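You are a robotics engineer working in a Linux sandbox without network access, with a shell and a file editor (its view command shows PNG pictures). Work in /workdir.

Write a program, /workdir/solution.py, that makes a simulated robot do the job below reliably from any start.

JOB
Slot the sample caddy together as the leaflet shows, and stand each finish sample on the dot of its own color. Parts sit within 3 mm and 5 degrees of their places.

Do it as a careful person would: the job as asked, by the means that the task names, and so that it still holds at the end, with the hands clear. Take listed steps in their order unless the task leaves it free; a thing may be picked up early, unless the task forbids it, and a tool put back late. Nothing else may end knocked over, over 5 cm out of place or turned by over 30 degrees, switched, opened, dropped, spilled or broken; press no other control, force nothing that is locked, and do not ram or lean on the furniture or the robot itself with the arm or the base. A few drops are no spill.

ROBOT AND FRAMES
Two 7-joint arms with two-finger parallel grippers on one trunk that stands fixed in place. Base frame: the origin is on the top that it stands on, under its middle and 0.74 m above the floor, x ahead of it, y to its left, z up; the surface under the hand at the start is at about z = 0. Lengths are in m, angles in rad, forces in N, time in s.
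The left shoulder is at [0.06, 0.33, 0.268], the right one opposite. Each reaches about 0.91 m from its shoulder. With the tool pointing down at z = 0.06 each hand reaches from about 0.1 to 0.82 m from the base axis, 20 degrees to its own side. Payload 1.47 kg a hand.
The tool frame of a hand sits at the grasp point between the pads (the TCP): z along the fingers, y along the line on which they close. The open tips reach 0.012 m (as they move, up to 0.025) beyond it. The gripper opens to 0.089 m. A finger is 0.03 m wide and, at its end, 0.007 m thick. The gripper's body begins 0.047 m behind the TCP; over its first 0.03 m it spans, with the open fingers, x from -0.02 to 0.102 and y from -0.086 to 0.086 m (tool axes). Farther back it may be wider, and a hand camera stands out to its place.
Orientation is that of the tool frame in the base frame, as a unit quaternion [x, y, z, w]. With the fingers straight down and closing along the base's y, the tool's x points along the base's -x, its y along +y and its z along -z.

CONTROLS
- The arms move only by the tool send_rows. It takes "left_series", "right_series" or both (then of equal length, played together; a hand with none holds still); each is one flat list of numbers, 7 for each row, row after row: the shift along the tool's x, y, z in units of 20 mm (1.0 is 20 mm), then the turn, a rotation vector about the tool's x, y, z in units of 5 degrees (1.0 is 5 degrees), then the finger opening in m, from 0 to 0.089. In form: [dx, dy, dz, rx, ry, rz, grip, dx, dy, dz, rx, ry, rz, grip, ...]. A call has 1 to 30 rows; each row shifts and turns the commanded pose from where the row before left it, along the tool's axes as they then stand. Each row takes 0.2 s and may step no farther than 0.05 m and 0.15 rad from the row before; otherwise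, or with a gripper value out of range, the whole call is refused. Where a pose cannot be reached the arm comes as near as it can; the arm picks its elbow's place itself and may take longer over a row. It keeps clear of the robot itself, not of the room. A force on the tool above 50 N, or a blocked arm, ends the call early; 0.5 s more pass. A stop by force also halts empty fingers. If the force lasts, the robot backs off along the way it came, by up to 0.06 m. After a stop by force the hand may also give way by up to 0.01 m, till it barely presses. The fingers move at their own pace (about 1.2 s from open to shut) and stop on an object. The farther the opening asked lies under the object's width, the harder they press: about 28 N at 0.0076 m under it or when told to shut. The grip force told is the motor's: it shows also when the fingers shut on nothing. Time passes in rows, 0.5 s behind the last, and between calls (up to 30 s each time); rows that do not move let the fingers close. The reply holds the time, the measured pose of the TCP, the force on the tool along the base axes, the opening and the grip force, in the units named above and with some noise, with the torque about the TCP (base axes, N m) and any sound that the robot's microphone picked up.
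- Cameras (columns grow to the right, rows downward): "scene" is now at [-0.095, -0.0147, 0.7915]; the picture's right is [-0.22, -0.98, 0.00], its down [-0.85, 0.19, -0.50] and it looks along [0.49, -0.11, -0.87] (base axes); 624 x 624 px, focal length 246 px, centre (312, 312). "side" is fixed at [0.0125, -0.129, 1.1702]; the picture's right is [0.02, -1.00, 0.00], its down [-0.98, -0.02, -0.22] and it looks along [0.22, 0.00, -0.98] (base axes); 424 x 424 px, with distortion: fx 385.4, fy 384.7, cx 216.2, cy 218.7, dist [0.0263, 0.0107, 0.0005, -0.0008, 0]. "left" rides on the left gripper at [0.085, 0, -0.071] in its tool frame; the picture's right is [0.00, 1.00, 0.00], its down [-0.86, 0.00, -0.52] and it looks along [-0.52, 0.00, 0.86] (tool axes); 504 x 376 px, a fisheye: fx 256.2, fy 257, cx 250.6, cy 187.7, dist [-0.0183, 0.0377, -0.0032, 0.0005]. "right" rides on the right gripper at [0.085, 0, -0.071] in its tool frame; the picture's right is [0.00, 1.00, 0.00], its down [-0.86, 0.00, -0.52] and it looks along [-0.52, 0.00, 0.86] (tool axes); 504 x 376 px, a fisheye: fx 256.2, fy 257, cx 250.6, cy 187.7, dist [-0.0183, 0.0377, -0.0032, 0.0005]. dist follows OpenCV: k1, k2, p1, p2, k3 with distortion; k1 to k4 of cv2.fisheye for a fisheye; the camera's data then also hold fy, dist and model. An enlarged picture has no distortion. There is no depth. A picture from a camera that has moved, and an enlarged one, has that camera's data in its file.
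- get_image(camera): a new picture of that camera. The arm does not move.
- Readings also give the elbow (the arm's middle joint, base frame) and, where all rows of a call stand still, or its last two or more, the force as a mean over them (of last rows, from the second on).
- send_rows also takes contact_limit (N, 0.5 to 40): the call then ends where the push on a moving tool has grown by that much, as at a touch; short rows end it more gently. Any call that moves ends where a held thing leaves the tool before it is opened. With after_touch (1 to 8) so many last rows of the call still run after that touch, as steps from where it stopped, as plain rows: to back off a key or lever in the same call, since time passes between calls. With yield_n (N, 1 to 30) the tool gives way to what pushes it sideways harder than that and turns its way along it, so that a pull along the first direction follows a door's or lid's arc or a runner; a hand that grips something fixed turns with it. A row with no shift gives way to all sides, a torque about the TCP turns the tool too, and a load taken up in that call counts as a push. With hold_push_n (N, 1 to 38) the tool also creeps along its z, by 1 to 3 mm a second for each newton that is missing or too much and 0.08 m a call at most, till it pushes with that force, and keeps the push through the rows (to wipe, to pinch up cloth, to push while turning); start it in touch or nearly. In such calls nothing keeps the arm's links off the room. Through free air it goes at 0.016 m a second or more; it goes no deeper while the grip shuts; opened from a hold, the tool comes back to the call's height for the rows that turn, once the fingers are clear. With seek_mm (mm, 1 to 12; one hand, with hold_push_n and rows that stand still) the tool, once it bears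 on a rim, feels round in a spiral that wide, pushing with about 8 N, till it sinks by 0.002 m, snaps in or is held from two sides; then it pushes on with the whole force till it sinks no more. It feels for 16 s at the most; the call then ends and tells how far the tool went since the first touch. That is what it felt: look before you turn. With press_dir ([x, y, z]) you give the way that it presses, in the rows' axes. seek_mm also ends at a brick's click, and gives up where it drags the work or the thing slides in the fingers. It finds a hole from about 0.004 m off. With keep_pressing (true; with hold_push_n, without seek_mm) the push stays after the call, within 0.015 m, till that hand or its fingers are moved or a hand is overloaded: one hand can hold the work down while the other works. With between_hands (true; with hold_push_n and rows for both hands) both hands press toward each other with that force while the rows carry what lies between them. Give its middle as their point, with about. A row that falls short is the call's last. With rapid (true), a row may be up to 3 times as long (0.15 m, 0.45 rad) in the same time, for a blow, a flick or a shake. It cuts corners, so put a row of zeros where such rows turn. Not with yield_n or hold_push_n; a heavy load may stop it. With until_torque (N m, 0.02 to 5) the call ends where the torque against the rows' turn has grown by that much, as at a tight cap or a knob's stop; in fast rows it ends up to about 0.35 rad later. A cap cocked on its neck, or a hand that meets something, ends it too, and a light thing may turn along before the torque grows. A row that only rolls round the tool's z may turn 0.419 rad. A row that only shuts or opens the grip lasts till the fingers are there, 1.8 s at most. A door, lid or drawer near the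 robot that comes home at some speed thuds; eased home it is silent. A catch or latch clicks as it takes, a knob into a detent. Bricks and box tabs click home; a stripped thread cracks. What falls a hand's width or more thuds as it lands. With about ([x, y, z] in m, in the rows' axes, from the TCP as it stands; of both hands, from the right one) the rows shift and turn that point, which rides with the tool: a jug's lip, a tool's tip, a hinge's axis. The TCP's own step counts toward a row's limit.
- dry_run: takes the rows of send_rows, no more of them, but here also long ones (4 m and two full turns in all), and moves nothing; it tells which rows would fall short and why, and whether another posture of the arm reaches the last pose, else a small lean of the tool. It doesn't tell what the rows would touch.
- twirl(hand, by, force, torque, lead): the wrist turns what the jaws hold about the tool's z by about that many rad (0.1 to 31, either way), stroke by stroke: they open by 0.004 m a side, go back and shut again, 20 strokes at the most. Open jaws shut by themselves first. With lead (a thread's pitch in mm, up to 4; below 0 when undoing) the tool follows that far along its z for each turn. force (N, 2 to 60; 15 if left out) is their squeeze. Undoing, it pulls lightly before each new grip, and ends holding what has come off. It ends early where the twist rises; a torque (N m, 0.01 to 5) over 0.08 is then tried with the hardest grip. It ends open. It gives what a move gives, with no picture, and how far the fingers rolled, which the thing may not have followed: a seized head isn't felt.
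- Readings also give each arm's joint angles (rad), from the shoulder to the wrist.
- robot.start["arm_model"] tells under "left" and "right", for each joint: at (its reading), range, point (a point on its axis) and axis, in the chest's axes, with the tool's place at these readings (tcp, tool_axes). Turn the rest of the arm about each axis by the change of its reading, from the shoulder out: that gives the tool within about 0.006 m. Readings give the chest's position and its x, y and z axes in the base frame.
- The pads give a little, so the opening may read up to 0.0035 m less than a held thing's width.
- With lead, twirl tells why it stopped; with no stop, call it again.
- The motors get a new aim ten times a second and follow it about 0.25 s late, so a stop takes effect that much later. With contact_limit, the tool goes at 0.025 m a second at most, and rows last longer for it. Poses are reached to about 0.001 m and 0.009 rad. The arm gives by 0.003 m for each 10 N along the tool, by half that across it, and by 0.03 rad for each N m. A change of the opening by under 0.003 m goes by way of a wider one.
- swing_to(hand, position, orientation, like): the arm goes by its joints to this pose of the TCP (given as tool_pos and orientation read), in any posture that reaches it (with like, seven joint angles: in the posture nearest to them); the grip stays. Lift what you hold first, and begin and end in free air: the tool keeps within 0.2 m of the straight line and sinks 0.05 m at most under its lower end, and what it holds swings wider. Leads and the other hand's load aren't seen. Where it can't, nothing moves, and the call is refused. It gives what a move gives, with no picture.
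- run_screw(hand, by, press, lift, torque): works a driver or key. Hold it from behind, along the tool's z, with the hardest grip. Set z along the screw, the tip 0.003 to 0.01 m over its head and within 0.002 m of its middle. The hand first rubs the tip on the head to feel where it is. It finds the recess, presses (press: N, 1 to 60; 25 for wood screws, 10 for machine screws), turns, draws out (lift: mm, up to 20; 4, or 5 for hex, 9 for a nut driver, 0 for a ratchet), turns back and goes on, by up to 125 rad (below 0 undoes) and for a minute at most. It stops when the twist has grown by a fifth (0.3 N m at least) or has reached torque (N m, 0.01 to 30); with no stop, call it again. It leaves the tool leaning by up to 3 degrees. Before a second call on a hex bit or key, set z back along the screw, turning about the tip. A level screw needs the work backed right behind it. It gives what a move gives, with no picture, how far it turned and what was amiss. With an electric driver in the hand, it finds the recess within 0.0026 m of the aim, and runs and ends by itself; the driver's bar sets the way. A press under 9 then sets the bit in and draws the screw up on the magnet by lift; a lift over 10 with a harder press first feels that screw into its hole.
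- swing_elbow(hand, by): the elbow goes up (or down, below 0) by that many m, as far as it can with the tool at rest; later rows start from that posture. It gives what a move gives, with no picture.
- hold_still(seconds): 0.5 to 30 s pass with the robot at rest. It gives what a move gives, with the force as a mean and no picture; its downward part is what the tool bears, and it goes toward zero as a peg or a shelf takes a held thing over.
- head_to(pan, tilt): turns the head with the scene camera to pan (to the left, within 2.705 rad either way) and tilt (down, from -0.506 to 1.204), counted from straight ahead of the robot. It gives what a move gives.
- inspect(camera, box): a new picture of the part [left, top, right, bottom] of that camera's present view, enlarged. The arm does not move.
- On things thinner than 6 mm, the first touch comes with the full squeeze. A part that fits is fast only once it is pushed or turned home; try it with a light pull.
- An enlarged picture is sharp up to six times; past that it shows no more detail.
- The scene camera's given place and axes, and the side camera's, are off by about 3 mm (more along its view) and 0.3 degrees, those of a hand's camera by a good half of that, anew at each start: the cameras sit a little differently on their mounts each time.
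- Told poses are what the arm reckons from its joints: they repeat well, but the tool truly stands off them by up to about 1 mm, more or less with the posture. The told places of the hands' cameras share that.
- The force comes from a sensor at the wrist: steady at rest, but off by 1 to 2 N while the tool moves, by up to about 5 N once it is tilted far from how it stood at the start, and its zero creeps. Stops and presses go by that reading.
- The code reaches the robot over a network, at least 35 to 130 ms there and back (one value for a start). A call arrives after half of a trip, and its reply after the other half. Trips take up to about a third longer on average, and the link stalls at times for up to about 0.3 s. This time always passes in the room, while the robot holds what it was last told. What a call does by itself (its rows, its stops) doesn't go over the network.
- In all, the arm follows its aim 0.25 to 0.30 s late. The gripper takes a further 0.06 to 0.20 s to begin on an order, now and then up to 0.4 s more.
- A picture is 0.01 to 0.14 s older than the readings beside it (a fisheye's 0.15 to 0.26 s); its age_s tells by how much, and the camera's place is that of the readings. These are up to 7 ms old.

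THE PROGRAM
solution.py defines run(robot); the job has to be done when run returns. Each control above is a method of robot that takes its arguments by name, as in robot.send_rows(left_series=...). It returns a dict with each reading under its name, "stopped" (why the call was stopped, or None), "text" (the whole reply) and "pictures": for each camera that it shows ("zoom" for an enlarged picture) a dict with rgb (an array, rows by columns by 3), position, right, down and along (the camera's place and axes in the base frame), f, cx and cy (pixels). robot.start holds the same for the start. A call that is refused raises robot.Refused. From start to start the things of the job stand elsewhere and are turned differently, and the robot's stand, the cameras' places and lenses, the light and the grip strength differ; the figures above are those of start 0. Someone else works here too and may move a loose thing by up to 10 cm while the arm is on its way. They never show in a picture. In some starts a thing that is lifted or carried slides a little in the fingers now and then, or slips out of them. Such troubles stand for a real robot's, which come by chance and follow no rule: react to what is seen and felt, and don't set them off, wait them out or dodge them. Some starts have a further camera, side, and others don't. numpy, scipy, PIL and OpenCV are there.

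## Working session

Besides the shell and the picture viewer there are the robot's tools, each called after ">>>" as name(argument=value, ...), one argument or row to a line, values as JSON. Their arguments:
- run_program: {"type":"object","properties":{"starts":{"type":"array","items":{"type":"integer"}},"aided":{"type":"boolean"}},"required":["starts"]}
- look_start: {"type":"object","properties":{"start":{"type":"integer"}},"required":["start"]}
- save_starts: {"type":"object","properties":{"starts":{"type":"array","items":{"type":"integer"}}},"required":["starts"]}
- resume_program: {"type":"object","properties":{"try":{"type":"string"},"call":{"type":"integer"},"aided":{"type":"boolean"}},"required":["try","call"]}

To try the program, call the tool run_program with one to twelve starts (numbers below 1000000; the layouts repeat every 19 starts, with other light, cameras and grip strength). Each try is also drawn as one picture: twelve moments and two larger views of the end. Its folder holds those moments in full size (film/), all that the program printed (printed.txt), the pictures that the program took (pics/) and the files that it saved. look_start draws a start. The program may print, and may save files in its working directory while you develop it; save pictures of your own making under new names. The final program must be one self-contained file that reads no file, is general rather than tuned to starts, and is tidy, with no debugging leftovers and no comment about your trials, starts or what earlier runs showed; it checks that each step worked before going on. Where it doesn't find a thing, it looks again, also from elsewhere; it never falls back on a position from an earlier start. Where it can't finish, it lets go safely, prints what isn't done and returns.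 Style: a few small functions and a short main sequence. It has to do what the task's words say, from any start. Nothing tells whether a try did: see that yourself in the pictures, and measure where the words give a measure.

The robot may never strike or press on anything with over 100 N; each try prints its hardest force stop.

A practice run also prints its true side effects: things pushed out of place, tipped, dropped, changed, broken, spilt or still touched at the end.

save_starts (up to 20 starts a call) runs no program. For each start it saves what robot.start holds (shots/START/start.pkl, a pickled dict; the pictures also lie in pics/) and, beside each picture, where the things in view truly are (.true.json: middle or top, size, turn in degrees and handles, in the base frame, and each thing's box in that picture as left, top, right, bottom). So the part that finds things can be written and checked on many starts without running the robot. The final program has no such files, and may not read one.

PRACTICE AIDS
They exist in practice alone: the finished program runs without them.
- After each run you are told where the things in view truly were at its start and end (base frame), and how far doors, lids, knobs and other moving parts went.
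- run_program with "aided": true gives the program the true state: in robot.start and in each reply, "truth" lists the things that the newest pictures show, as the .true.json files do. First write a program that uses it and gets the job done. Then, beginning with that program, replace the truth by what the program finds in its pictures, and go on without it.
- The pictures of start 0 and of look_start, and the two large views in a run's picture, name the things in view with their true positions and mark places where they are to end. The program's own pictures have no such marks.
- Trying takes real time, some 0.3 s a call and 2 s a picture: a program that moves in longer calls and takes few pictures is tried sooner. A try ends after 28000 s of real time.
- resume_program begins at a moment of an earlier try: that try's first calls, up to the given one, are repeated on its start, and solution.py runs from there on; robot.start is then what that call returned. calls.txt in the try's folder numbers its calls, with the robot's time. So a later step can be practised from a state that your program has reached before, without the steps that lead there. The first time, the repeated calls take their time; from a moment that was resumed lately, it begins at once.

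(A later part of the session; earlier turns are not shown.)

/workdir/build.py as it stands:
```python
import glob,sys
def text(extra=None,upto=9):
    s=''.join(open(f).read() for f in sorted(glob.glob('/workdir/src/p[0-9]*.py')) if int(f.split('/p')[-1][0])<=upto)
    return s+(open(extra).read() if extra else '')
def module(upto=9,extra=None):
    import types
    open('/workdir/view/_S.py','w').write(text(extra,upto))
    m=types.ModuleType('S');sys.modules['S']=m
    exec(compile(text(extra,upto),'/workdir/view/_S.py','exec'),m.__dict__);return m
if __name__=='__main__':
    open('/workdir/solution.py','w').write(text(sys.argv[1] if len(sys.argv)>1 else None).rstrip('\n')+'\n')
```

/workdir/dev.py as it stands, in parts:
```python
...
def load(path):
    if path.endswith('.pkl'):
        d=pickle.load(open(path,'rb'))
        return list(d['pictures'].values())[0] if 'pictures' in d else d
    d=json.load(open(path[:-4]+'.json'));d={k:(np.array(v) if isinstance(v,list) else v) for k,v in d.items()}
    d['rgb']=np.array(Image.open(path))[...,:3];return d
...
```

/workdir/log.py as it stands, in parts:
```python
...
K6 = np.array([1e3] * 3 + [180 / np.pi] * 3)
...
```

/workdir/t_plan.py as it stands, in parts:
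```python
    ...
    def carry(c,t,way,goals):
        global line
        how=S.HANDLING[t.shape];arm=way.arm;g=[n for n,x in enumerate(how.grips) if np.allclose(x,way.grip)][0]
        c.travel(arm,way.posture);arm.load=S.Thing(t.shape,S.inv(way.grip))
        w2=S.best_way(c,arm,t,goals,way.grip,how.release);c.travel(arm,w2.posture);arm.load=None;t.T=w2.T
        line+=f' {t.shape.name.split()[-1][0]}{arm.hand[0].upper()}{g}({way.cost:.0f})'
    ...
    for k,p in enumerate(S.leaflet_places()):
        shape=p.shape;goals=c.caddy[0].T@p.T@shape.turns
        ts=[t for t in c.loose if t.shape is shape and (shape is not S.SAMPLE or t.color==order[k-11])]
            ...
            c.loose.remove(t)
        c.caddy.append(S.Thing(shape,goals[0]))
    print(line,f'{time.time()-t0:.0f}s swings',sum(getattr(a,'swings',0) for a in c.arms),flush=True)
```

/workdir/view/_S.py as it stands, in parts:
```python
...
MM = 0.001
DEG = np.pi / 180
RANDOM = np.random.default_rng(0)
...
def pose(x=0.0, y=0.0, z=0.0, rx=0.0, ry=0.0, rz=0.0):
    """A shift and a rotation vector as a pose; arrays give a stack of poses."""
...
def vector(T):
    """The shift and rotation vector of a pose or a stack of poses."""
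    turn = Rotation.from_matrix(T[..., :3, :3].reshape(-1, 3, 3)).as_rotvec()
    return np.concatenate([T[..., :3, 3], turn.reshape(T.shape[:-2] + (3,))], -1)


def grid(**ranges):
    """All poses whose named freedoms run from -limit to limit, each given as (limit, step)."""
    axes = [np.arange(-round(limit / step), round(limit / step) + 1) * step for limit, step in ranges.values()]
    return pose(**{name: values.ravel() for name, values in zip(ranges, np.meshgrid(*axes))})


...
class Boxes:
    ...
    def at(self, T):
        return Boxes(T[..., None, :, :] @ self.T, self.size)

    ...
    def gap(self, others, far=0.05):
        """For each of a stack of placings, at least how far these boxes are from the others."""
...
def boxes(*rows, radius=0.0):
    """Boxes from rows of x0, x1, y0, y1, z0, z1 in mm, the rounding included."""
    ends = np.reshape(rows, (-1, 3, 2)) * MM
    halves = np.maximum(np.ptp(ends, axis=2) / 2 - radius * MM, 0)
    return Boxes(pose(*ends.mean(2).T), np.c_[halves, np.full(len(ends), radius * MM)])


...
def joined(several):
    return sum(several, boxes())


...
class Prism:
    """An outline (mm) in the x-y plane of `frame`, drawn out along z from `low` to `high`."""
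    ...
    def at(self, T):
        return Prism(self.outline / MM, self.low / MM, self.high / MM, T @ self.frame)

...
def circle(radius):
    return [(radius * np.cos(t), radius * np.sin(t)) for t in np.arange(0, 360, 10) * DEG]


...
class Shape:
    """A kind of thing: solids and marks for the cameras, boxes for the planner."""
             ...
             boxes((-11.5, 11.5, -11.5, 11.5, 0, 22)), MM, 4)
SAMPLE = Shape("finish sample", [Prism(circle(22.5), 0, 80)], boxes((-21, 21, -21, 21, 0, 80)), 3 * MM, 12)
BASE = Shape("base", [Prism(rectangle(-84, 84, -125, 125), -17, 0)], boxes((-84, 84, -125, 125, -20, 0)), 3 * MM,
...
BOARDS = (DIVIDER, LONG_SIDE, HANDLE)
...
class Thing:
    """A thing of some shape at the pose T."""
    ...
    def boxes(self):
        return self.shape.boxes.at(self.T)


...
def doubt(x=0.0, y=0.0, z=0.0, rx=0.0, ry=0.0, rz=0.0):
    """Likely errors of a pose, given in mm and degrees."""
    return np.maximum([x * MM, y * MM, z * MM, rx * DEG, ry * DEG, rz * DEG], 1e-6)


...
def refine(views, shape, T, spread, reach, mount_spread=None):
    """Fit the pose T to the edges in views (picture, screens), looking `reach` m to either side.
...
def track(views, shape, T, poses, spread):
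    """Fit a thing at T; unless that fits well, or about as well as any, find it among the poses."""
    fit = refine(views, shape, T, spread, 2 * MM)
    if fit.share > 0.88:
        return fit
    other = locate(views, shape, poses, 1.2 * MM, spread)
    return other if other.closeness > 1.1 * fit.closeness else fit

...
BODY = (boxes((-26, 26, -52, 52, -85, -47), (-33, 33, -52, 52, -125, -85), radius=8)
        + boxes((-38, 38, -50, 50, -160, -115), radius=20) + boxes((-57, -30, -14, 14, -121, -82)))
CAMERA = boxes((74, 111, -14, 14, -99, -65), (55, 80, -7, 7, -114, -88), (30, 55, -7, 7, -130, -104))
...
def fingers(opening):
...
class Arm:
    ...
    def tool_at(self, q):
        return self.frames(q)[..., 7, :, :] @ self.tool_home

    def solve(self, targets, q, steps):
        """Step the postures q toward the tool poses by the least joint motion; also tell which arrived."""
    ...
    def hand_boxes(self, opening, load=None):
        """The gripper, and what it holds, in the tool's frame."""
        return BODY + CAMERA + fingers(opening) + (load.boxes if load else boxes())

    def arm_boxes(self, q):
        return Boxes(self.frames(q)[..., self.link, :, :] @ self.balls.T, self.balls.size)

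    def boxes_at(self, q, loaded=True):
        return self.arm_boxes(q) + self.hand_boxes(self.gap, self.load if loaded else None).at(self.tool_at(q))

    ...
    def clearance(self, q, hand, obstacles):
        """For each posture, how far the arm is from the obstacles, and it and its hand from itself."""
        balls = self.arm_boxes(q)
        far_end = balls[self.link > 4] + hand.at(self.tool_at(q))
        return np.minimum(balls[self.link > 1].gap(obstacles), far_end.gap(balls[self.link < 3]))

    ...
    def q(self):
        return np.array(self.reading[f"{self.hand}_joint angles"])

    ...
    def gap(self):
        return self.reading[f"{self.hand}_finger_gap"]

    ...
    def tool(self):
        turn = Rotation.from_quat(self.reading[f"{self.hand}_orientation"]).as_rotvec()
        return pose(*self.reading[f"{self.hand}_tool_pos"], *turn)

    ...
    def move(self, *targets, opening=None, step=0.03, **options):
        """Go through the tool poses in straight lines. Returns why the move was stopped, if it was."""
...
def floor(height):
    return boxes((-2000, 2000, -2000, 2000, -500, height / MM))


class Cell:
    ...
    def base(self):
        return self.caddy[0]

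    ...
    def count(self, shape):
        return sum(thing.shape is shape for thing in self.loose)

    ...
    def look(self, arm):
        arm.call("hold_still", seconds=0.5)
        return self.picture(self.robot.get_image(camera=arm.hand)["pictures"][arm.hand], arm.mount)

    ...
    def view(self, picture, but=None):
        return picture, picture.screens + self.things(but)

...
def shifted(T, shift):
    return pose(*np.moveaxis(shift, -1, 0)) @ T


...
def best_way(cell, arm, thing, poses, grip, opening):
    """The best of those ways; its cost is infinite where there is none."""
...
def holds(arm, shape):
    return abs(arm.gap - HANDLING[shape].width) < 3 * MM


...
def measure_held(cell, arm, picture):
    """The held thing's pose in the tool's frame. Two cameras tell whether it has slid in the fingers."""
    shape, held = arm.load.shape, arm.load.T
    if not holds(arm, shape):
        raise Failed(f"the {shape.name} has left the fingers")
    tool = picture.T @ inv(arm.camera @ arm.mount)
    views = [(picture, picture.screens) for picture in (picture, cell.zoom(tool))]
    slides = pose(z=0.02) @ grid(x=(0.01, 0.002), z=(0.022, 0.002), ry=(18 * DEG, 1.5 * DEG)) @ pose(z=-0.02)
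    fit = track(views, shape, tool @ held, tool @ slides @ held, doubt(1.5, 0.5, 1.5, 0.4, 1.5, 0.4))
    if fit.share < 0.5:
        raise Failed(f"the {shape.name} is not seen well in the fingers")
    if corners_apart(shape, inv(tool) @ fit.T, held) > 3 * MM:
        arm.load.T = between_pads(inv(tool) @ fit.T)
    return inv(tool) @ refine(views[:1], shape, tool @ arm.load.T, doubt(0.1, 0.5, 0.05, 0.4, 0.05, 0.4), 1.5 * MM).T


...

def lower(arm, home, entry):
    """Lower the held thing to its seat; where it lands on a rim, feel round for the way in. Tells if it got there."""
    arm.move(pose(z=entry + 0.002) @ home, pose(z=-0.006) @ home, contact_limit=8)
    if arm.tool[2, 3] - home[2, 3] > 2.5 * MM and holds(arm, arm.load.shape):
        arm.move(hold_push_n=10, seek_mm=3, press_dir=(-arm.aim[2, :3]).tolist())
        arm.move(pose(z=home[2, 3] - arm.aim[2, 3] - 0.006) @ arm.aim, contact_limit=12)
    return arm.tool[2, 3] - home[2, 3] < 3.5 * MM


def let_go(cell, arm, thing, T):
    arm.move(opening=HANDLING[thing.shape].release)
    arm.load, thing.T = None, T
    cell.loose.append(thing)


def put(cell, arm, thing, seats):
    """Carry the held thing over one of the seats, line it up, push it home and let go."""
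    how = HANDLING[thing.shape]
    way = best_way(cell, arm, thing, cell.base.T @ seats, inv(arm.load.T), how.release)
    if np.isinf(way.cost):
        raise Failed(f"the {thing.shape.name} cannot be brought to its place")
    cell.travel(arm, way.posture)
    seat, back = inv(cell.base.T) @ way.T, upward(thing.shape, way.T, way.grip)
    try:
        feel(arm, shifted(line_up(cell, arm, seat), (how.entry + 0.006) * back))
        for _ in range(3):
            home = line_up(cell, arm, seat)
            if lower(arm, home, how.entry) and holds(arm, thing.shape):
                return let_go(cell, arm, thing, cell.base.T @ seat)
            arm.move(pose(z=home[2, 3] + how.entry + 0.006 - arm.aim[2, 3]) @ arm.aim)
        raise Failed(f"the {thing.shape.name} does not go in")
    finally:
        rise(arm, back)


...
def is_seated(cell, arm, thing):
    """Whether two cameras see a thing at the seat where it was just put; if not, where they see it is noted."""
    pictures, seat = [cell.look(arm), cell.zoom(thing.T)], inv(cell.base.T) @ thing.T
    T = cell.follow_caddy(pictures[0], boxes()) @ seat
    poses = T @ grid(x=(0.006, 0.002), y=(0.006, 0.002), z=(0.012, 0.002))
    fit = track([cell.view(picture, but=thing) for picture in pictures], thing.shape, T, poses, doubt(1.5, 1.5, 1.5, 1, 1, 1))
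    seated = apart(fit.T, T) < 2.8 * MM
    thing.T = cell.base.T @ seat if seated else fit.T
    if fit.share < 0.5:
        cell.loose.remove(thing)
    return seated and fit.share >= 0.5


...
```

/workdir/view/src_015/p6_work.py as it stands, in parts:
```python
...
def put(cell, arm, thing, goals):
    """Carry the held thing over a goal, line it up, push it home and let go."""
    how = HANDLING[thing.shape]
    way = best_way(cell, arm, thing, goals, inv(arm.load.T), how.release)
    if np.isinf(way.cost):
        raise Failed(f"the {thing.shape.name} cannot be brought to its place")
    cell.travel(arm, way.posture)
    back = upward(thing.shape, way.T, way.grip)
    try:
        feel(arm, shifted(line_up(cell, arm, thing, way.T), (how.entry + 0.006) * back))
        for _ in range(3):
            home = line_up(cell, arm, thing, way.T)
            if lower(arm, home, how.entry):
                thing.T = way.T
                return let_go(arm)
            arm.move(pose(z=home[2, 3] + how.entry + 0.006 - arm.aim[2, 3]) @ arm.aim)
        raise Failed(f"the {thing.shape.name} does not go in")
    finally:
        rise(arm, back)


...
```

View /workdir/view/a.png

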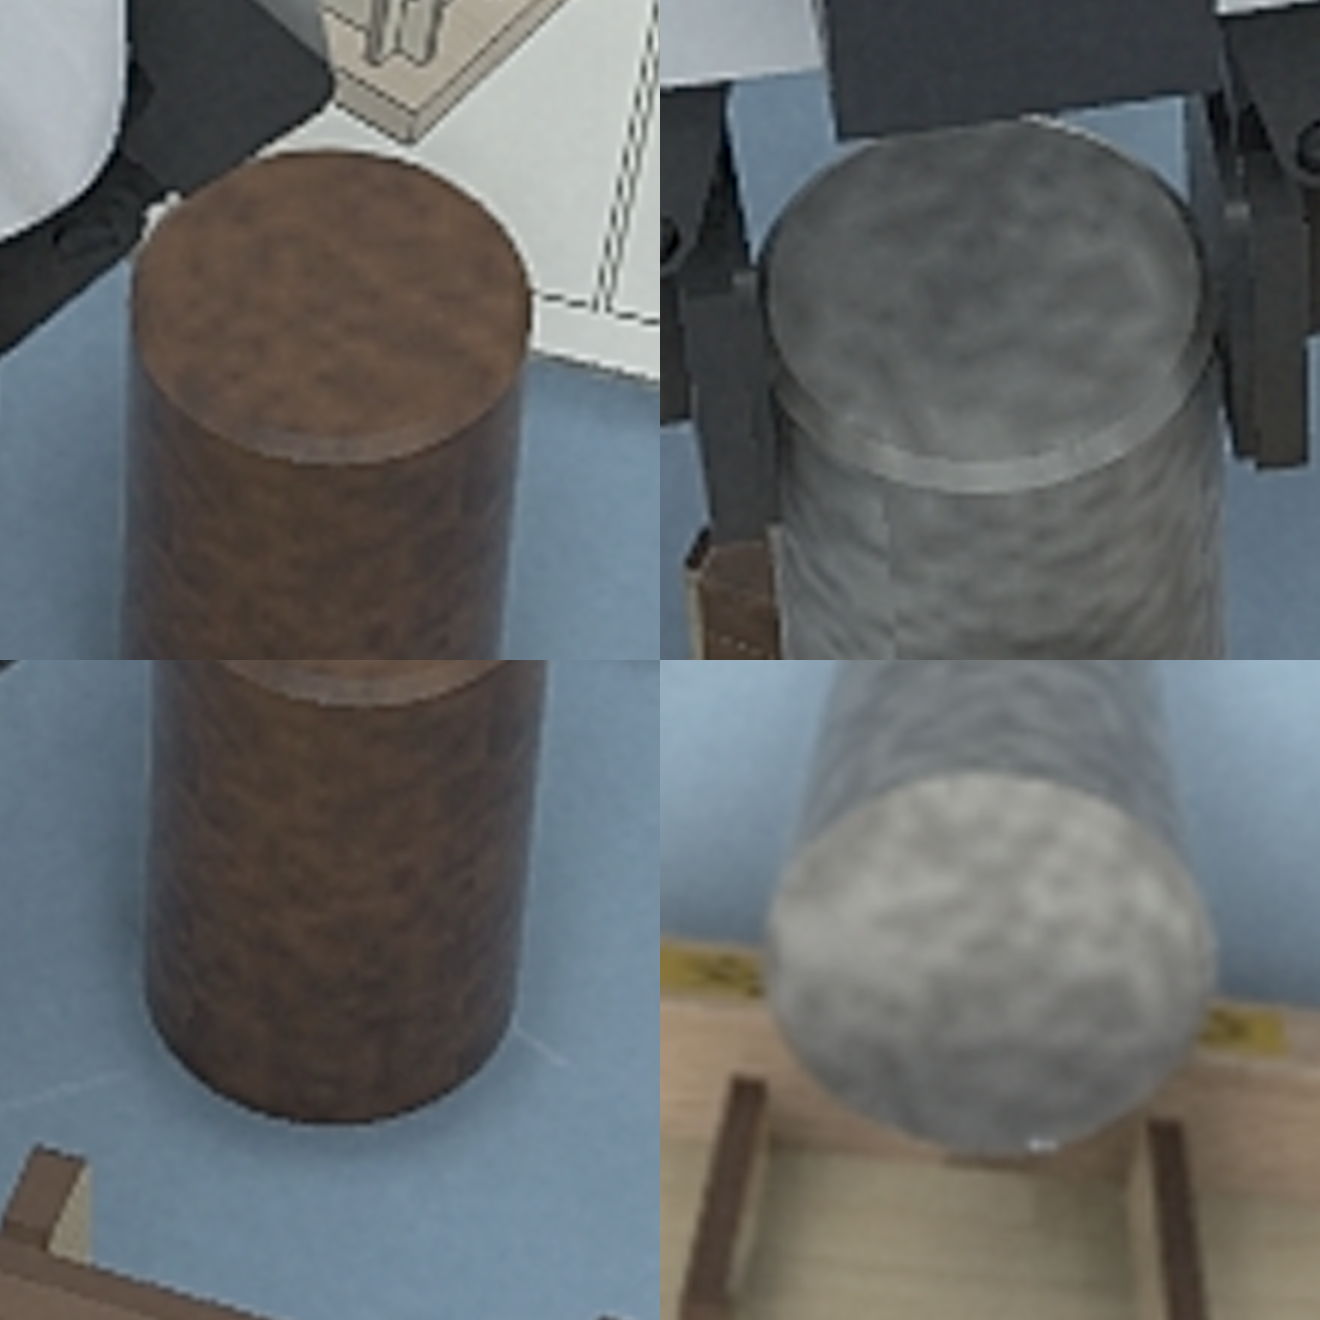

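```bash
cd /workdir && cat > t5.py <<'EOF'
import build,dev,sys,re,glob,numpy as np,cv2,os
S=build.module();K6=dev.K6
run='runs/016_start41'
P=S.Prism;C=S.circle
models={'plain':[P(C(22.5),0,80)],'top1.5':[P(C(22.5),0,78.5),P(C(21),78,80)],'top2':[P(C(22.5),0,78),P(C(20.5),78,80)],'both1.5':[P(C(22.5),1.5,78.5),P(C(21),0,80)],'both2':[P(C(22.5),2,78),P(C(20.5),0,80)],'body1.5':[P(C(22.5),1.5,78.5)],'body1':[P(C(22.5),1,79)]}
sets={'grey':((383,386),S.pose(0.2101,0.1301)),'brown':((431,434),S.pose(0.4995,0.131)),'b2':((454,457),S.pose(0.1397,0.1276)),'b3':((475,478),S.pose(0.1442,-0.1303)),
 'seat1':((402,403),S.pose(0.378,0.180,0.02)),'seat2':((426,427),S.pose(0.378,0.180,0.02)),'held':((396,397),None),'held2':((445,446),None)}
for name,(ks,T) in sets.items():
    views=[]
    for k in ks:
        p,c=dev.look(S,f'{run}/look_{k:04d}.pkl');views.append((p,p.screens+S.joined(t.boxes for t in c.caddy[1:])))
    if T is None: T=c.d['tools']['left']@c.d['load']['left'][1];print(S.vector(T)[:3]*1e3)
    for m,sol in models.items():
        sh=S.Shape('s',sol,S.SAMPLE.boxes,0.003)
        f=S.refine(views,sh,T,S.doubt(3,3,0,0,0,0),0.003)
        g=S.refine(views,sh,T,S.doubt(3,3,3,0,0,0),0.003)
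        print(name,m.ljust(8),S.vector(f.T)[:2]*1e3,'%.2f %.2f'%(f.share,f.closeness),' free z',S.vector(g.T)[:3]*1e3,'%.2f %.2f'%(g.share,g.closeness))
EOF
python3 t5.py
```

```text
grey plain    [210.23 130.04] 0.87 0.70  free z [210.87 130.03  -3.64] 0.92 0.77
grey top1.5   [210.   130.11] 0.79 0.64  free z [210.46 130.07  -1.56] 0.80 0.66
grey top2     [210.24 130.15] 0.82 0.66  free z [210.42 130.13  -0.61] 0.83 0.66
grey both1.5  [209.98 130.13] 0.85 0.69  free z [210.35 130.09  -1.23] 0.86 0.70
grey both2    [210.17 130.14] 0.86 0.69  free z [210.23 130.13  -0.24] 0.87 0.69
grey body1.5  [210.17 130.04] 0.87 0.77  free z [210.56 130.04  -1.87] 0.89 0.78
grey body1    [210.14 130.05] 0.85 0.75  free z [210.71 130.02  -2.56] 0.91 0.78
brown plain    [499.89 130.51] 0.90 0.74  free z [500.06 130.6    0.98] 0.90 0.74
brown top1.5   [499.54 130.3 ] 0.87 0.75  free z [499.27 130.17  -1.03] 0.88 0.76
brown top2     [499.91 130.51] 0.90 0.78  free z [499.85 130.48  -0.28] 0.89 0.78
brown both1.5  [499.75 130.4 ] 0.92 0.77  free z [499.55 130.3   -0.68] 0.91 0.77
brown both2    [500.07 130.59] 0.89 0.79  free z [500.08 130.6    0.03] 0.89 0.79
brown body1.5  [500.18 130.64] 0.94 0.83  free z [499.96 130.52  -0.91] 0.94 0.84
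brown body1    [500.24 130.67] 0.94 0.82  free z [499.88 130.47  -1.51] 0.94 0.84
b2 plain    [138.43 128.38] 0.91 0.70  free z [138.36 129.37  -3.54] 0.97 0.81
b2 top1.5   [138.36 129.06] 0.87 0.71  free z [138.32 129.54  -1.51] 0.88 0.73
b2 top2     [138.39 128.87] 0.85 0.71  free z [138.39 129.04  -0.65] 0.84 0.71
b2 both1.5  [138.38 128.82] 0.90 0.75  free z [138.34 129.17  -1.13] 0.90 0.76
b2 both2    [138.4  128.72] 0.87 0.72  free z [138.39 128.8   -0.28] 0.85 0.72
b2 body1.5  [138.42 128.53] 0.94 0.81  free z [138.39 129.02  -1.67] 0.95 0.84
b2 body1    [138.42 128.48] 0.93 0.78  free z [138.38 129.13  -2.31] 0.95 0.84
b3 plain    [ 144.35 -130.34] 0.98 0.81  free z [ 143.82 -129.8    -2.61] 0.99 0.87
b3 top1.5   [ 143.87 -129.86] 0.91 0.77  free z [ 143.72 -129.72   -0.74] 0.91 0.77
b3 top2     [ 144.05 -130.05] 0.91 0.78  free z [ 144.05 -130.06    0.02] 0.91 0.78
b3 both1.5  [ 143.99 -129.98] 0.93 0.79  free z [ 143.9  -129.92   -0.37] 0.94 0.80
b3 both2    [ 144.16 -130.18] 0.90 0.79  free z [ 144.2  -130.22    0.29] 0.92 0.79
b3 body1.5  [ 144.24 -130.25] 0.99 0.89  free z [ 144.09 -130.09   -0.82] 0.99 0.89
b3 body1    [ 144.25 -130.24] 0.99 0.87  free z [ 143.98 -129.95   -1.43] 0.99 0.89
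seat1 plain    [378.66 180.55] 0.84 0.73  free z [378.45 180.41  17.87] 0.94 0.78
seat1 top1.5   [377.94 180.21] 0.80 0.64  free z [377.9  180.2   19.85] 0.81 0.64
seat1 top2     [378.02 180.23] 0.84 0.69  free z [378.19 180.29  20.51] 0.83 0.70
seat1 both1.5  [378.17 180.32] 0.89 0.68  free z [378.12 180.29  19.79] 0.89 0.68
seat1 both2    [378.18 180.29] 0.88 0.72  free z [378.33 180.35  20.46] 0.86 0.72
seat1 body1.5  [378.58 180.46] 0.91 0.77  free z [378.44 180.4   19.32] 0.94 0.78
seat1 body1    [378.66 180.5 ] 0.91 0.76  free z [378.44 180.41  18.84] 0.93 0.76
seat2 plain    [376.72 179.3 ] 0.74 0.64  free z [376.2  179.07  17.84] 0.92 0.78
seat2 top1.5   [376.22 179.11] 0.82 0.65  free z [376.17 179.08  19.66] 0.81 0.64
seat2 top2     [375.87 178.93] 0.83 0.67  free z [376.02 179.01  20.6 ] 0.83 0.68
seat2 both1.5  [375.94 179.02] 0.84 0.68  free z [376.01 179.03  19.86] 0.86 0.68
seat2 both2    [376.03 179.  ] 0.85 0.70  free z [376.15 179.06  20.45] 0.85 0.70
seat2 body1.5  [376.34 179.14] 0.91 0.77  free z [376.22 179.07  19.26] 0.92 0.78
seat2 body1    [376.32 179.16] 0.88 0.75  free z [376.23 179.07  18.78] 0.91 0.78
[378.06 179.43  86.43]
held plain    [378.44 179.94] 0.82 0.63  free z [377.85 179.55  85.18] 0.86 0.67
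held top1.5   [377.81 179.56] 0.72 0.56  free z [377.86 179.58  86.53] 0.73 0.57
held top2     [377.65 179.41] 0.74 0.58  free z [378.04 179.59  87.16] 0.74 0.62
held both1.5  [377.98 179.63] 0.86 0.63  free z [378.17 179.72  86.74] 0.88 0.64
held both2    [377.85 179.53] 0.83 0.61  free z [378.35 179.75  87.32] 0.86 0.67
held body1.5  [378.05 179.7 ] 0.86 0.67  free z [378.21 179.76  86.84] 0.89 0.70
held body1    [378.13 179.7 ] 0.87 0.70  free z [378.04 179.66  86.26] 0.88 0.70
[139.32 127.49  65.93]
held2 plain    [139.55 127.63] 0.79 0.69  free z [139.59 128.23  64.05] 0.93 0.84
held2 top1.5   [139.58 128.04] 0.88 0.73  free z [139.58 128.42  65.35] 0.89 0.76
held2 top2     [139.57 128.19] 0.92 0.83  free z [139.58 128.15  66.  ] 0.92 0.83
held2 both1.5  [139.56 127.85] 0.96 0.82  free z [139.56 128.13  65.51] 0.98 0.83
held2 both2    [139.56 128.04] 0.99 0.86  free z [139.57 127.88  66.17] 0.99 0.87
held2 body1.5  [139.57 127.84] 0.98 0.89  free z [139.57 128.    65.66] 0.98 0.90
held2 body1    [139.56 127.68] 0.97 0.84  free z [139.58 128.13  65.08] 0.98 0.89
```

```bash
cd /workdir && cat > ed.py <<'EOF'
def sub(path, old, new, count=1):
    s=open(path).read()
    assert s.count(old)>=1,(path,old)
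    open(path,'w').write(s.replace(old,new,count))
def between(path, a, b, new):
    s=open(path).read()
    i=s.index(a); j=s.index(b,i) if b else len(s)
    open(path,'w').write(s[:i]+new+s[j:])
import glob
P1,P2,P3,P4,P5,P6,P7=(sorted(glob.glob('/workdir/src/p%d_*.py'%k))[0] for k in range(1,8))
EOF
cat > lg.sh <<'EOF'
#!/bin/bash
# lg.sh RUN FROM TO [WIDTH]
L=$(ls -d /workdir/runs/$1*/ | head -1)log.txt
awk -v a=$2 -v b=$3 '{n=substr($2,2)+0; if($2 ~ /^#/ && n>=a && n<=b) print}' $L | grep -v "picture " | sed -e "s/'press_dir': \[[^]]*\]//" -e 's/  */ /g' | cut -d' ' -f2- | cut -c1-${4:-190}
EOF
chmod +x lg.sh
python3 - <<'EOF'
from ed import *
sub(P1,'''SAMPLE = Shape("finish sample", [Prism(circle(22.5), 0, 80)], boxes((-21, 21, -21, 21, 0, 80)), 3 * MM, 12)''',
'''SAMPLE = Shape("finish sample", [Prism(circle(22.5), 2, 78)],
               joined(boxes((-16, 16, -16, 16, 0, 80)).at(pose(rz=turn * DEG)) for turn in (0, 30, 60)), 3 * MM, 12)''')
sub(P6,'''    slides = pose(z=0.02) @ grid(x=(0.01, 0.002), z=(0.022, 0.002), ry=(18 * DEG, 1.5 * DEG)) @ pose(z=-0.02)
    fit = track(views, shape, tool @ held, tool @ slides @ held, doubt(1.5, 0.5, 1.5, 0.4, 1.5, 0.4))
''','''    if shape in BOARDS:
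        slides = pose(z=0.02) @ grid(x=(0.01, 0.002), z=(0.022, 0.002), ry=(18 * DEG, 1.5 * DEG)) @ pose(z=-0.02)
        fit = track(views, shape, tool @ held, tool @ slides @ held, doubt(1.5, 0.5, 1.5, 0.4, 1.5, 0.4))
    else:
        fit = track(views, shape, tool @ held, tool @ held @ grid(z=(0.02, 0.001)), doubt(0, 0.5, 1.5, 0.4, 0, 0.4))
''')
between(P6,'def lower(','def let_go(','''def lower(arm, home, entry):
    """Lower the held thing to its seat; where it stays on a rim, feel round for the way in. Tells if it got there."""
    def push_on():
        arm.move(pose(z=home[2, 3] - arm.aim[2, 3] - 0.006) @ arm.aim, contact_limit=12)

    def is_high():
        return arm.tool[2, 3] - home[2, 3] > 3 * MM and holds(arm, arm.load.shape)

    arm.move(pose(z=entry + 0.002) @ home, pose(z=-0.006) @ home, contact_limit=8)
    if is_high():
        push_on()
    if is_high():
        arm.move(hold_push_n=10, seek_mm=3, press_dir=(-arm.aim[2, :3]).tolist())
        push_on()
    return not is_high() and holds(arm, arm.load.shape)


''')
sub(P6,'if lower(arm, home, how.entry) and holds(arm, thing.shape):','if lower(arm, home, how.entry):')
sub(P7,'''    poses = T @ grid(x=(0.006, 0.002), y=(0.006, 0.002), z=(0.012, 0.002))
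    fit = track([cell.view(picture, but=thing) for picture in pictures], thing.shape, T, poses, doubt(1.5, 1.5, 1.5, 1, 1, 1))
''','''    poses = T @ pose(z=0.006) @ grid(x=(0.006, 0.002), y=(0.006, 0.002), z=(0.006, 0.002))
    spread = doubt(1.5, 1.5, 1.5, 1, 1, 1) if thing.shape in BOARDS else doubt(1.5, 1.5, 0, 0, 0, 1)
    fit = track([cell.view(picture, but=thing) for picture in pictures], thing.shape, T, poses, spread)
''')
s=open('t_plan.py').read()
s=s.replace("w2=S.best_way(c,arm,t,goals,","w2=S.best_way(c,arm,t,c.base.T@goals,").replace("goals=c.caddy[0].T@p.T@shape.turns","goals=p.T@shape.turns").replace("c.caddy.append(S.Thing(shape,goals[0]))","c.caddy.append(S.Thing(shape,c.base.T@goals[S.RANDOM.integers(len(goals))]))")
open('t_plan.py','w').write(s)
EOF
(python3 t_plan.py 3 5 7 & python3 t_plan.py 0 9 12; wait); python3 build.py log.py
```

```text
3:  dL0(7) dL0(6) dL0(6) dL0(5) sL0(7) sL1(11) pL0(5) cL0(9) cL0(9) cL0(9) cL1(15) sL0(7) sL0(7) sL0(6) sL0(8) sR0(9) 7s swings 37
0:  dL0(7) dL0(5) dL0(6) dL0(6) sL0(8) sR2(15) pR0(5) cR0(10) cR0(9) cL0(11) cR0(12) sL0(8) sL0(7) sR0(8) sR0(8) sR0(8) 8s swings 44
9:  dL0(7) dL0(6) dL0(6) dL0(6) sL0(7) sL1(11) pL0(5) cL0(9) cL1(14) cL0(9) cL0(9) sL0(6) sL0(8) sL0(7) sL0(8) sL0(7) 7s swings 38
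5:  dR0(7) dR0(6) dR0(5) dL0(7) sL0(7) sR1(12) pR0(5) cL1(15) cL1(15) cR1(17) cL1(15) sL0(7) sL0(8) sR0(8) sR0(9) sR0(8) 8s swings 43
7:  dL0(7) dL0(6) dL0(6) dL0(6) sL0(7) sL1(11) pL0(5) cL0(12) cL0(9) cL0(9) cL12(34) sR1(10) sL0(9) sL0(7) sL0(8) sR0(9) 7s swings 41
12:  dR0(7) dR0(5) dR0(5) dL0(7) sL0(7) sR1(12) pR0(5) cL2(18) cR0(12) cR0(10) cL0(11) sR1(13) sL0(9) sR0(8) sL0(9) sL0(7) 8s swings 48
```

>>> run_program(
  starts=[43],
)

```text
start 43: the program ran to its end; ended at 771 s after 472 calls; force stops 0; side effects: none; picture: runs/017_start43/film.png
truly, at the start (base frame, m): short divider middle [0.372, 0.198, 0.036], turned -6.0 degrees; short divider middle [0.376, 0.237, 0.036], turned -6.0 degrees; short divider middle [0.38, 0.277, 0.036], turned -6.0 degrees; short divider middle [0.384, 0.317, 0.036], turned -6.0 degrees; long side middle [0.333, -0.175, 0.031], turned -6.0 degrees; long side middle [0.328, -0.22, 0.031], turned -6.0 degrees; handle panel middle [0.323, -0.265, 0.069], turned -6.0 degrees; corner clip middle [0.057, -0.191, 0.011], turned -169.0 degrees; corner clip middle [0.18, -0.281, 0.011], turned -82.0 degrees; corner clip middle [0.195, -0.454, 0.011], turned -152.0 degrees; corner clip middle [0.203, -0.386, 0.011], turned 46.0 degrees; white finish sample middle [0.477, -0.293, 0.04], turned 4.0 degrees; yellow finish sample middle [0.233, 0.276, 0.04], turned 75.0 degrees; red finish sample middle [0.488, -0.196, 0.04], turned 85.0 degrees; grey finish sample middle [0.302, 0.41, 0.04], turned -3.0 degrees; brown finish sample middle [0.598, 0.261, 0.04], turned 43.0 degrees
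truly, at the end (base frame, m): short divider middle [0.343, -0.082, 0.04], turned -6.0 degrees; short divider middle [0.35, -0.019, 0.04], turned -6.0 degrees; short divider middle [0.356, 0.045, 0.04], turned -6.0 degrees; short divider middle [0.363, 0.109, 0.04], turned -6.0 degrees; long side middle [0.407, 0.007, 0.045], turned 84.0 degrees; long side middle [0.298, 0.019, 0.045], turned 84.0 degrees; handle panel middle [0.353, 0.013, 0.083], turned 84.0 degrees; corner clip middle [0.398, -0.088, 0.069], turned 174.0 degrees; corner clip middle [0.308, 0.114, 0.069], turned 84.0 degrees; corner clip middle [0.288, -0.076, 0.069], turned -96.0 degrees; corner clip middle [0.418, 0.102, 0.069], turned 84.0 degrees; white finish sample middle [0.332, 0.08, 0.06], turned 88.0 degrees; yellow finish sample middle [0.325, 0.016, 0.06], turned 55.0 degrees; red finish sample middle [0.319, -0.047, 0.06], turned 97.0 degrees; grey finish sample middle [0.388, 0.073, 0.06], turned -99.0 degrees; brown finish sample middle [0.381, 0.011, 0.06], turned -66.0 degrees
calls
[472]
cpu
78
55 #273 take FAILED the fingers did not close on the corner clip
```

```bash
cd /workdir && grep -E "=====|is_seated|lower|FAILED" runs/017_*/log.txt | cut -d' ' -f2- | cut -c1-100 | awk '/=====/{printf "\n"} {printf "%s | ", $0}' | sed -e 's/  */ /g'
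```

```text
#34 ===== 0 short divider | #54 lower True off [-0.14 -0.2 0.28] | #59 is_seated True | 
#59 ===== 1 short divider | #79 lower True off [-0.26 0.27 -0.03] | #84 is_seated True | 
#84 ===== 2 short divider | #104 lower True off [ 0.29 0.34 -0.17] | #109 is_seated True | 
#109 ===== 3 short divider | #130 lower True off [ 0.18 -0.17 0.71] | #135 is_seated True | 
#135 ===== 4 long side | #155 lower True off [-0.36 -0.06 -0.57] | #160 is_seated True | 
#160 ===== 5 long side | #181 lower True off [-0.03 0.66 -0.13] | #186 is_seated True | 
#186 ===== 6 handle panel | #206 lower True off [ 0.49 0.71 -0.15] | #211 is_seated True | 
#211 ===== 7 corner clip | #232 lower True off [ 0.37 -0.65 -0.63] | #237 is_seated True | 
#237 ===== 8 corner clip | #257 lower True off [ 0.46 0.07 -0.21] | #262 is_seated True | 
#262 ===== 9 corner clip | #273 take FAILED the fingers did not close on the corner clip | #293 lower True off [ 0.2 -0.85 -0.91] | #298 is_seated True | 
#298 ===== 10 corner clip | #319 lower True off [ 1.03 0.24 -1.27] | #324 is_seated True | 
#324 ===== 11 finish sample | #345 lower True off [-0.04 -0.27 -0.6 ] | #350 is_seated True | 
#350 ===== 12 finish sample | #369 lower True off [ 0.54 -0.14 0.29] | #374 is_seated True | 
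#374 ===== 13 finish sample | #393 lower True off [-0.27 0.06 0.12] | #398 is_seated True | 
#398 ===== 14 finish sample | #418 lower True off [ 0.13 0.3 -0.53] | #423 is_seated True | 
#423 ===== 15 finish sample | #442 lower True off [-0.32 0.35 -0.3 ] | #447 is_seated True | 
#447 ===== 16 finish sample | #466 lower True off [-0.15 0.29 -0.21] | #471 is_seated True | 
```

```bash
cd /workdir && ls runs/017_start43 | grep -v -E "look_|state_"; ls runs/017_start43/film; ./lg.sh 017 262 285 | grep -v -E "swing_to|refine track caddy"; ls -la --time-style=full-iso runs/017_start43/state_* | awk '{print $7,$9}' | sed -n '1p;2p;8p;17p'
```

```text
calls.txt
film
film.png
log.txt
pics
printed.txt
solution.py
00_0s.png
01_20s.png
02_67s.png
03_95s.png
04_140s.png
05_181s.png
06_254s.png
07_317s.png
08_441s.png
09_556s.png
10_727s.png
11_771s.png
#262 refine track corner clip [397.99 -88.39 58.26 -0.07 0.05 -6.69] share 0.93 shown 0.90 close 0.79 moved [ 0.66 0.07 -0. -0. -0. -0.61]
#262 is_seated True
#262 ===== 9 corner clip
#262 plan corner clip at [ 180.96 -281.21 -0. 3.35] arm left grip [ 6.47 0. 38.15 0. 15. 0. ] q [ 1.14 0.19 0.22 1.96 0. 0.74 -0.16] cost 14 [-0.13 -0.44 -0.71]
#264 send_rows left 442.5 [ 178. -229. 207.7] F [0.7, -0.5, -0.3] gap 0.0451 0.1 
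#266 refine track corner clip [ 180.41 -281.71 0.06 -0.02 0.02 97.4 ] share 0.99 shown 0.99 close 0.92 moved [-0.46 0.58 0.06 -0. 0.02 4.05]
#266 search corner clip [-88.68 -11.74 -0. 0. -0. 46.94] share 0.44 shown 0.54
#267 send_rows left 450.3 [ 178.3 -263.3 83. ] F [0.2, -0.5, -0.4] gap 0.0451 0.1 {'contact_limit': 6} 
#269 refine track corner clip [ 180.36 -281.66 -0.14 0.02 -0.02 96.99] share 0.89 shown 1.00 close 0.78 moved [ 0.06 0.05 -0.2 -0. -0.04 -0.41]
#270 send_rows left 453.7 [ 179.9 -272.3 48.1] F [0.1, -0.3, -0.6] gap 0.0451 0.1 {'contact_limit': 6} left hand out of reach, approached as far as the arm can: row 3 (row 3: the arm would m
#271 send_rows left 455.3 [ 179.8 -272.2 48.1] F [0.1, -0.7, -0.5] gap 0.0 21.5 
#272 send_rows left 456.9 [ 179.9 -272.3 48.3] F [0.5, -0.2, -0.2] gap 0.0451 0.1 
#273 send_rows left 458.9 [ 176.5 -233.3 197.5] F [0.4, -0.3, -0.8] gap 0.0451 0.1 
#273 take FAILED the fingers did not close on the corner clip
#273 plan corner clip at [ 180.36 -281.66 -0.14 96.99] arm left grip [ 6.47 0. 38.15 0. 15. 0. ] q [ 1.13 0.19 0.25 1.96 -0.04 0.74 -0.06] cost 15 [-0.13 -0.44 -0.71]
#275 send_rows left 461.2 [ 174.2 -230.4 208.1] F [0.3, -0.3, 0.0] gap 0.0451 0.0 
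#277 refine track corner clip [ 184.22 -282.94 -0.08 0. 0.01 90.9 ] share 0.99 shown 0.99 close 0.92 moved [-1.75 -3.68 0.06 0.01 0.02 -6.1 ]
#278 send_rows left 469.3 [ 182.5 -264.3 83.1] F [0.8, -0.3, -0.7] gap 0.0451 0.1 {'contact_limit': 6} 
#280 refine track corner clip [ 184.17 -282.86 -0.3 0.05 -0.05 90.61] share 0.96 shown 1.00 close 0.78 moved [ 0.08 0.05 -0.22 -0. -0.06 -0.29]
#281 send_rows left 473.1 [ 184.3 -276.4 37.3] F [0.2, -0.4, -0.8] gap 0.0451 0.1 {'contact_limit': 6} 
#282 send_rows left 474.6 [ 184.3 -276.4 37.2] F [0.4, -0.4, -0.3] gap 0.0232 26.8 
#283 send_rows left 476.4 [ 178.8 -230.4 207.2] F [-0.1, -0.4, -1.0] gap 0.0232 26.7 
17:18:08.919795162 runs/017_start43/state_00_34.pkl
17:19:07.567792528 runs/017_start43/state_01_59.pkl
17:25:54.671774246 runs/017_start43/state_07_211.pkl
17:37:02.527744253 runs/017_start43/state_16_447.pkl
```

```bash
cd /workdir && grep "#270 " runs/017_start43/log.txt | cut -c150-600; grep -l "out of reach" runs/*/log.txt; grep -h "out of reach" runs/01[2-7]*/log.txt | cut -c1-20,100-420 | head; cat t_plan.py | head -3; ls runs/017_start43/film | tail -3
```

```text
s far as the arm can: row 3 (row 3: the arm would meet the robot's body; short by 0.01 m and 0.0 rad)
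runs/017_start43/log.txt
55 #270     send_rowt_limit': 6}  left hand out of reach, approached as far as the arm can: row 3 (row 3: the arm would meet the robot's body; short by 0.01 m and 0.0 rad)
import build,time,fake,sys
from dev import *
S=build.module();MM=S.MM
09_556s.png
10_727s.png
11_771s.png
```

View /workdir/runs/017_start43/film.png

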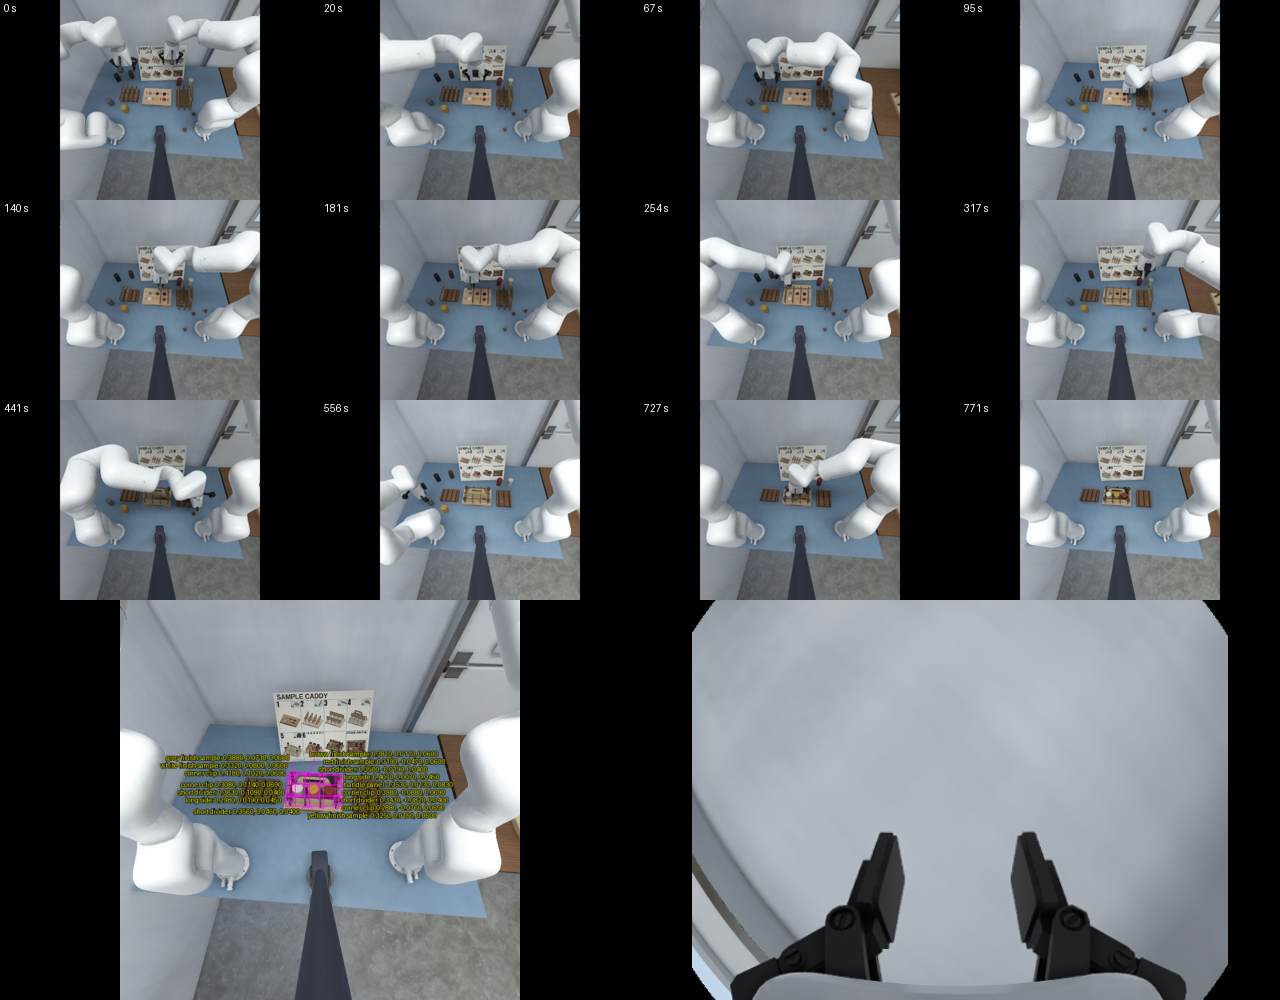

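```bash
cd /workdir && cat >> dev.py <<'EOF'
def state(S,path):
    N={k:v for k,v in vars(S).items() if isinstance(v,(S.Shape,type))};N.update({f"rack{i}":r[0] for i,r in enumerate(S.RACKS)});N['robot']=None
    class U(pickle.Unpickler):
        def persistent_load(s,k): return N[k]
    return U(open(path,'rb')).load()
EOF
cat > t5.py <<'EOF'
import build,dev,sys,re,glob,numpy as np,cv2,os
S=build.module();K6=dev.K6
run='runs/017_start43'
c,places=dev.state(S,run+'/state_09_262.pkl')
arm,other=c.arms
for k,z in ((269,0.0481),(269,0.038),(280,0.0372)):
    p,cc=dev.look(S,f'{run}/look_{k:04d}.pkl');q=cc.d['q']['left'];T=arm.tool_at(q)
    T2=S.shifted(T,T[:3,2]*(z-T[2,3])/T[2,2]);q2,_=arm.solve(T2[None],q[None],5)
    print(T2[:3,3],q2, cc.d['q']['right'])
    ob=other.boxes_at(cc.d['q']['right'])
    for nm,b in (('arm',arm.arm_boxes(q2)),('body',S.BODY.at(T2[None])),('cam',S.CAMERA.at(T2[None])),('fing',S.fingers(0.045).at(T2[None]))):
        print(nm,'post',b.gap(S.POST,0.2)*1e3,'other',b.gap(ob,0.2)*1e3, 'which',np.argmin([b.gap(ob[i:i+1],0.2)[0] for i in range(len(ob.size))]))
    print(arm.clearance(q2,arm.hand_boxes(0.045),S.floor(-1)))
print(other.link[:8],other.balls.T[:8,:3,3],other.balls.size[:8,3])
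EOF
python3 t5.py
```

```text
[ 0.18 -0.27  0.05] [[ 1.22  0.58  0.16  1.9  -0.14  0.42  0.02]] [ 1.36  0.1  -1.1   0.98 -0.01  0.92 -0.56]
arm post [155.85] other [57.88] which 5
body post [178.06] other [30.88] which 3
cam post [200.] other [59.87] which 4
fing post [200.] other [19.89] which 3
[0.05]
[ 0.18 -0.27  0.04] [[ 1.23  0.61  0.15  1.88 -0.15  0.4   0.02]] [ 1.36  0.1  -1.1   0.98 -0.01  0.92 -0.56]
arm post [153.51] other [56.23] which 5
body post [178.06] other [30.5] which 3
cam post [200.] other [60.05] which 4
fing post [200.] other [16.15] which 2
[0.05]
[ 0.18 -0.28  0.04] [[ 1.16  0.62  0.21  1.86 -0.15  0.42 -0.11]] [ 1.36  0.1  -1.1   0.98 -0.01  0.92 -0.56]
arm post [158.82] other [61.45] which 5
body post [186.21] other [34.22] which 3
cam post [200.] other [58.07] which 4
fing post [200.] other [22.15] which 2
[0.05]
[0 0 0 0 0 1 1 1] [[ 0.06 -0.33  0.01]
 [-0.01 -0.33  0.04]
 [ 0.06 -0.33  0.06]
 [ 0.06 -0.33  0.11]
 [ 0.06 -0.33  0.16]
 [ 0.06 -0.33  0.21]
 [ 0.06 -0.33  0.27]
 [ 0.06 -0.3   0.27]] [0.07 0.03 0.05 0.05 0.05 0.05 0.06 0.06]
```

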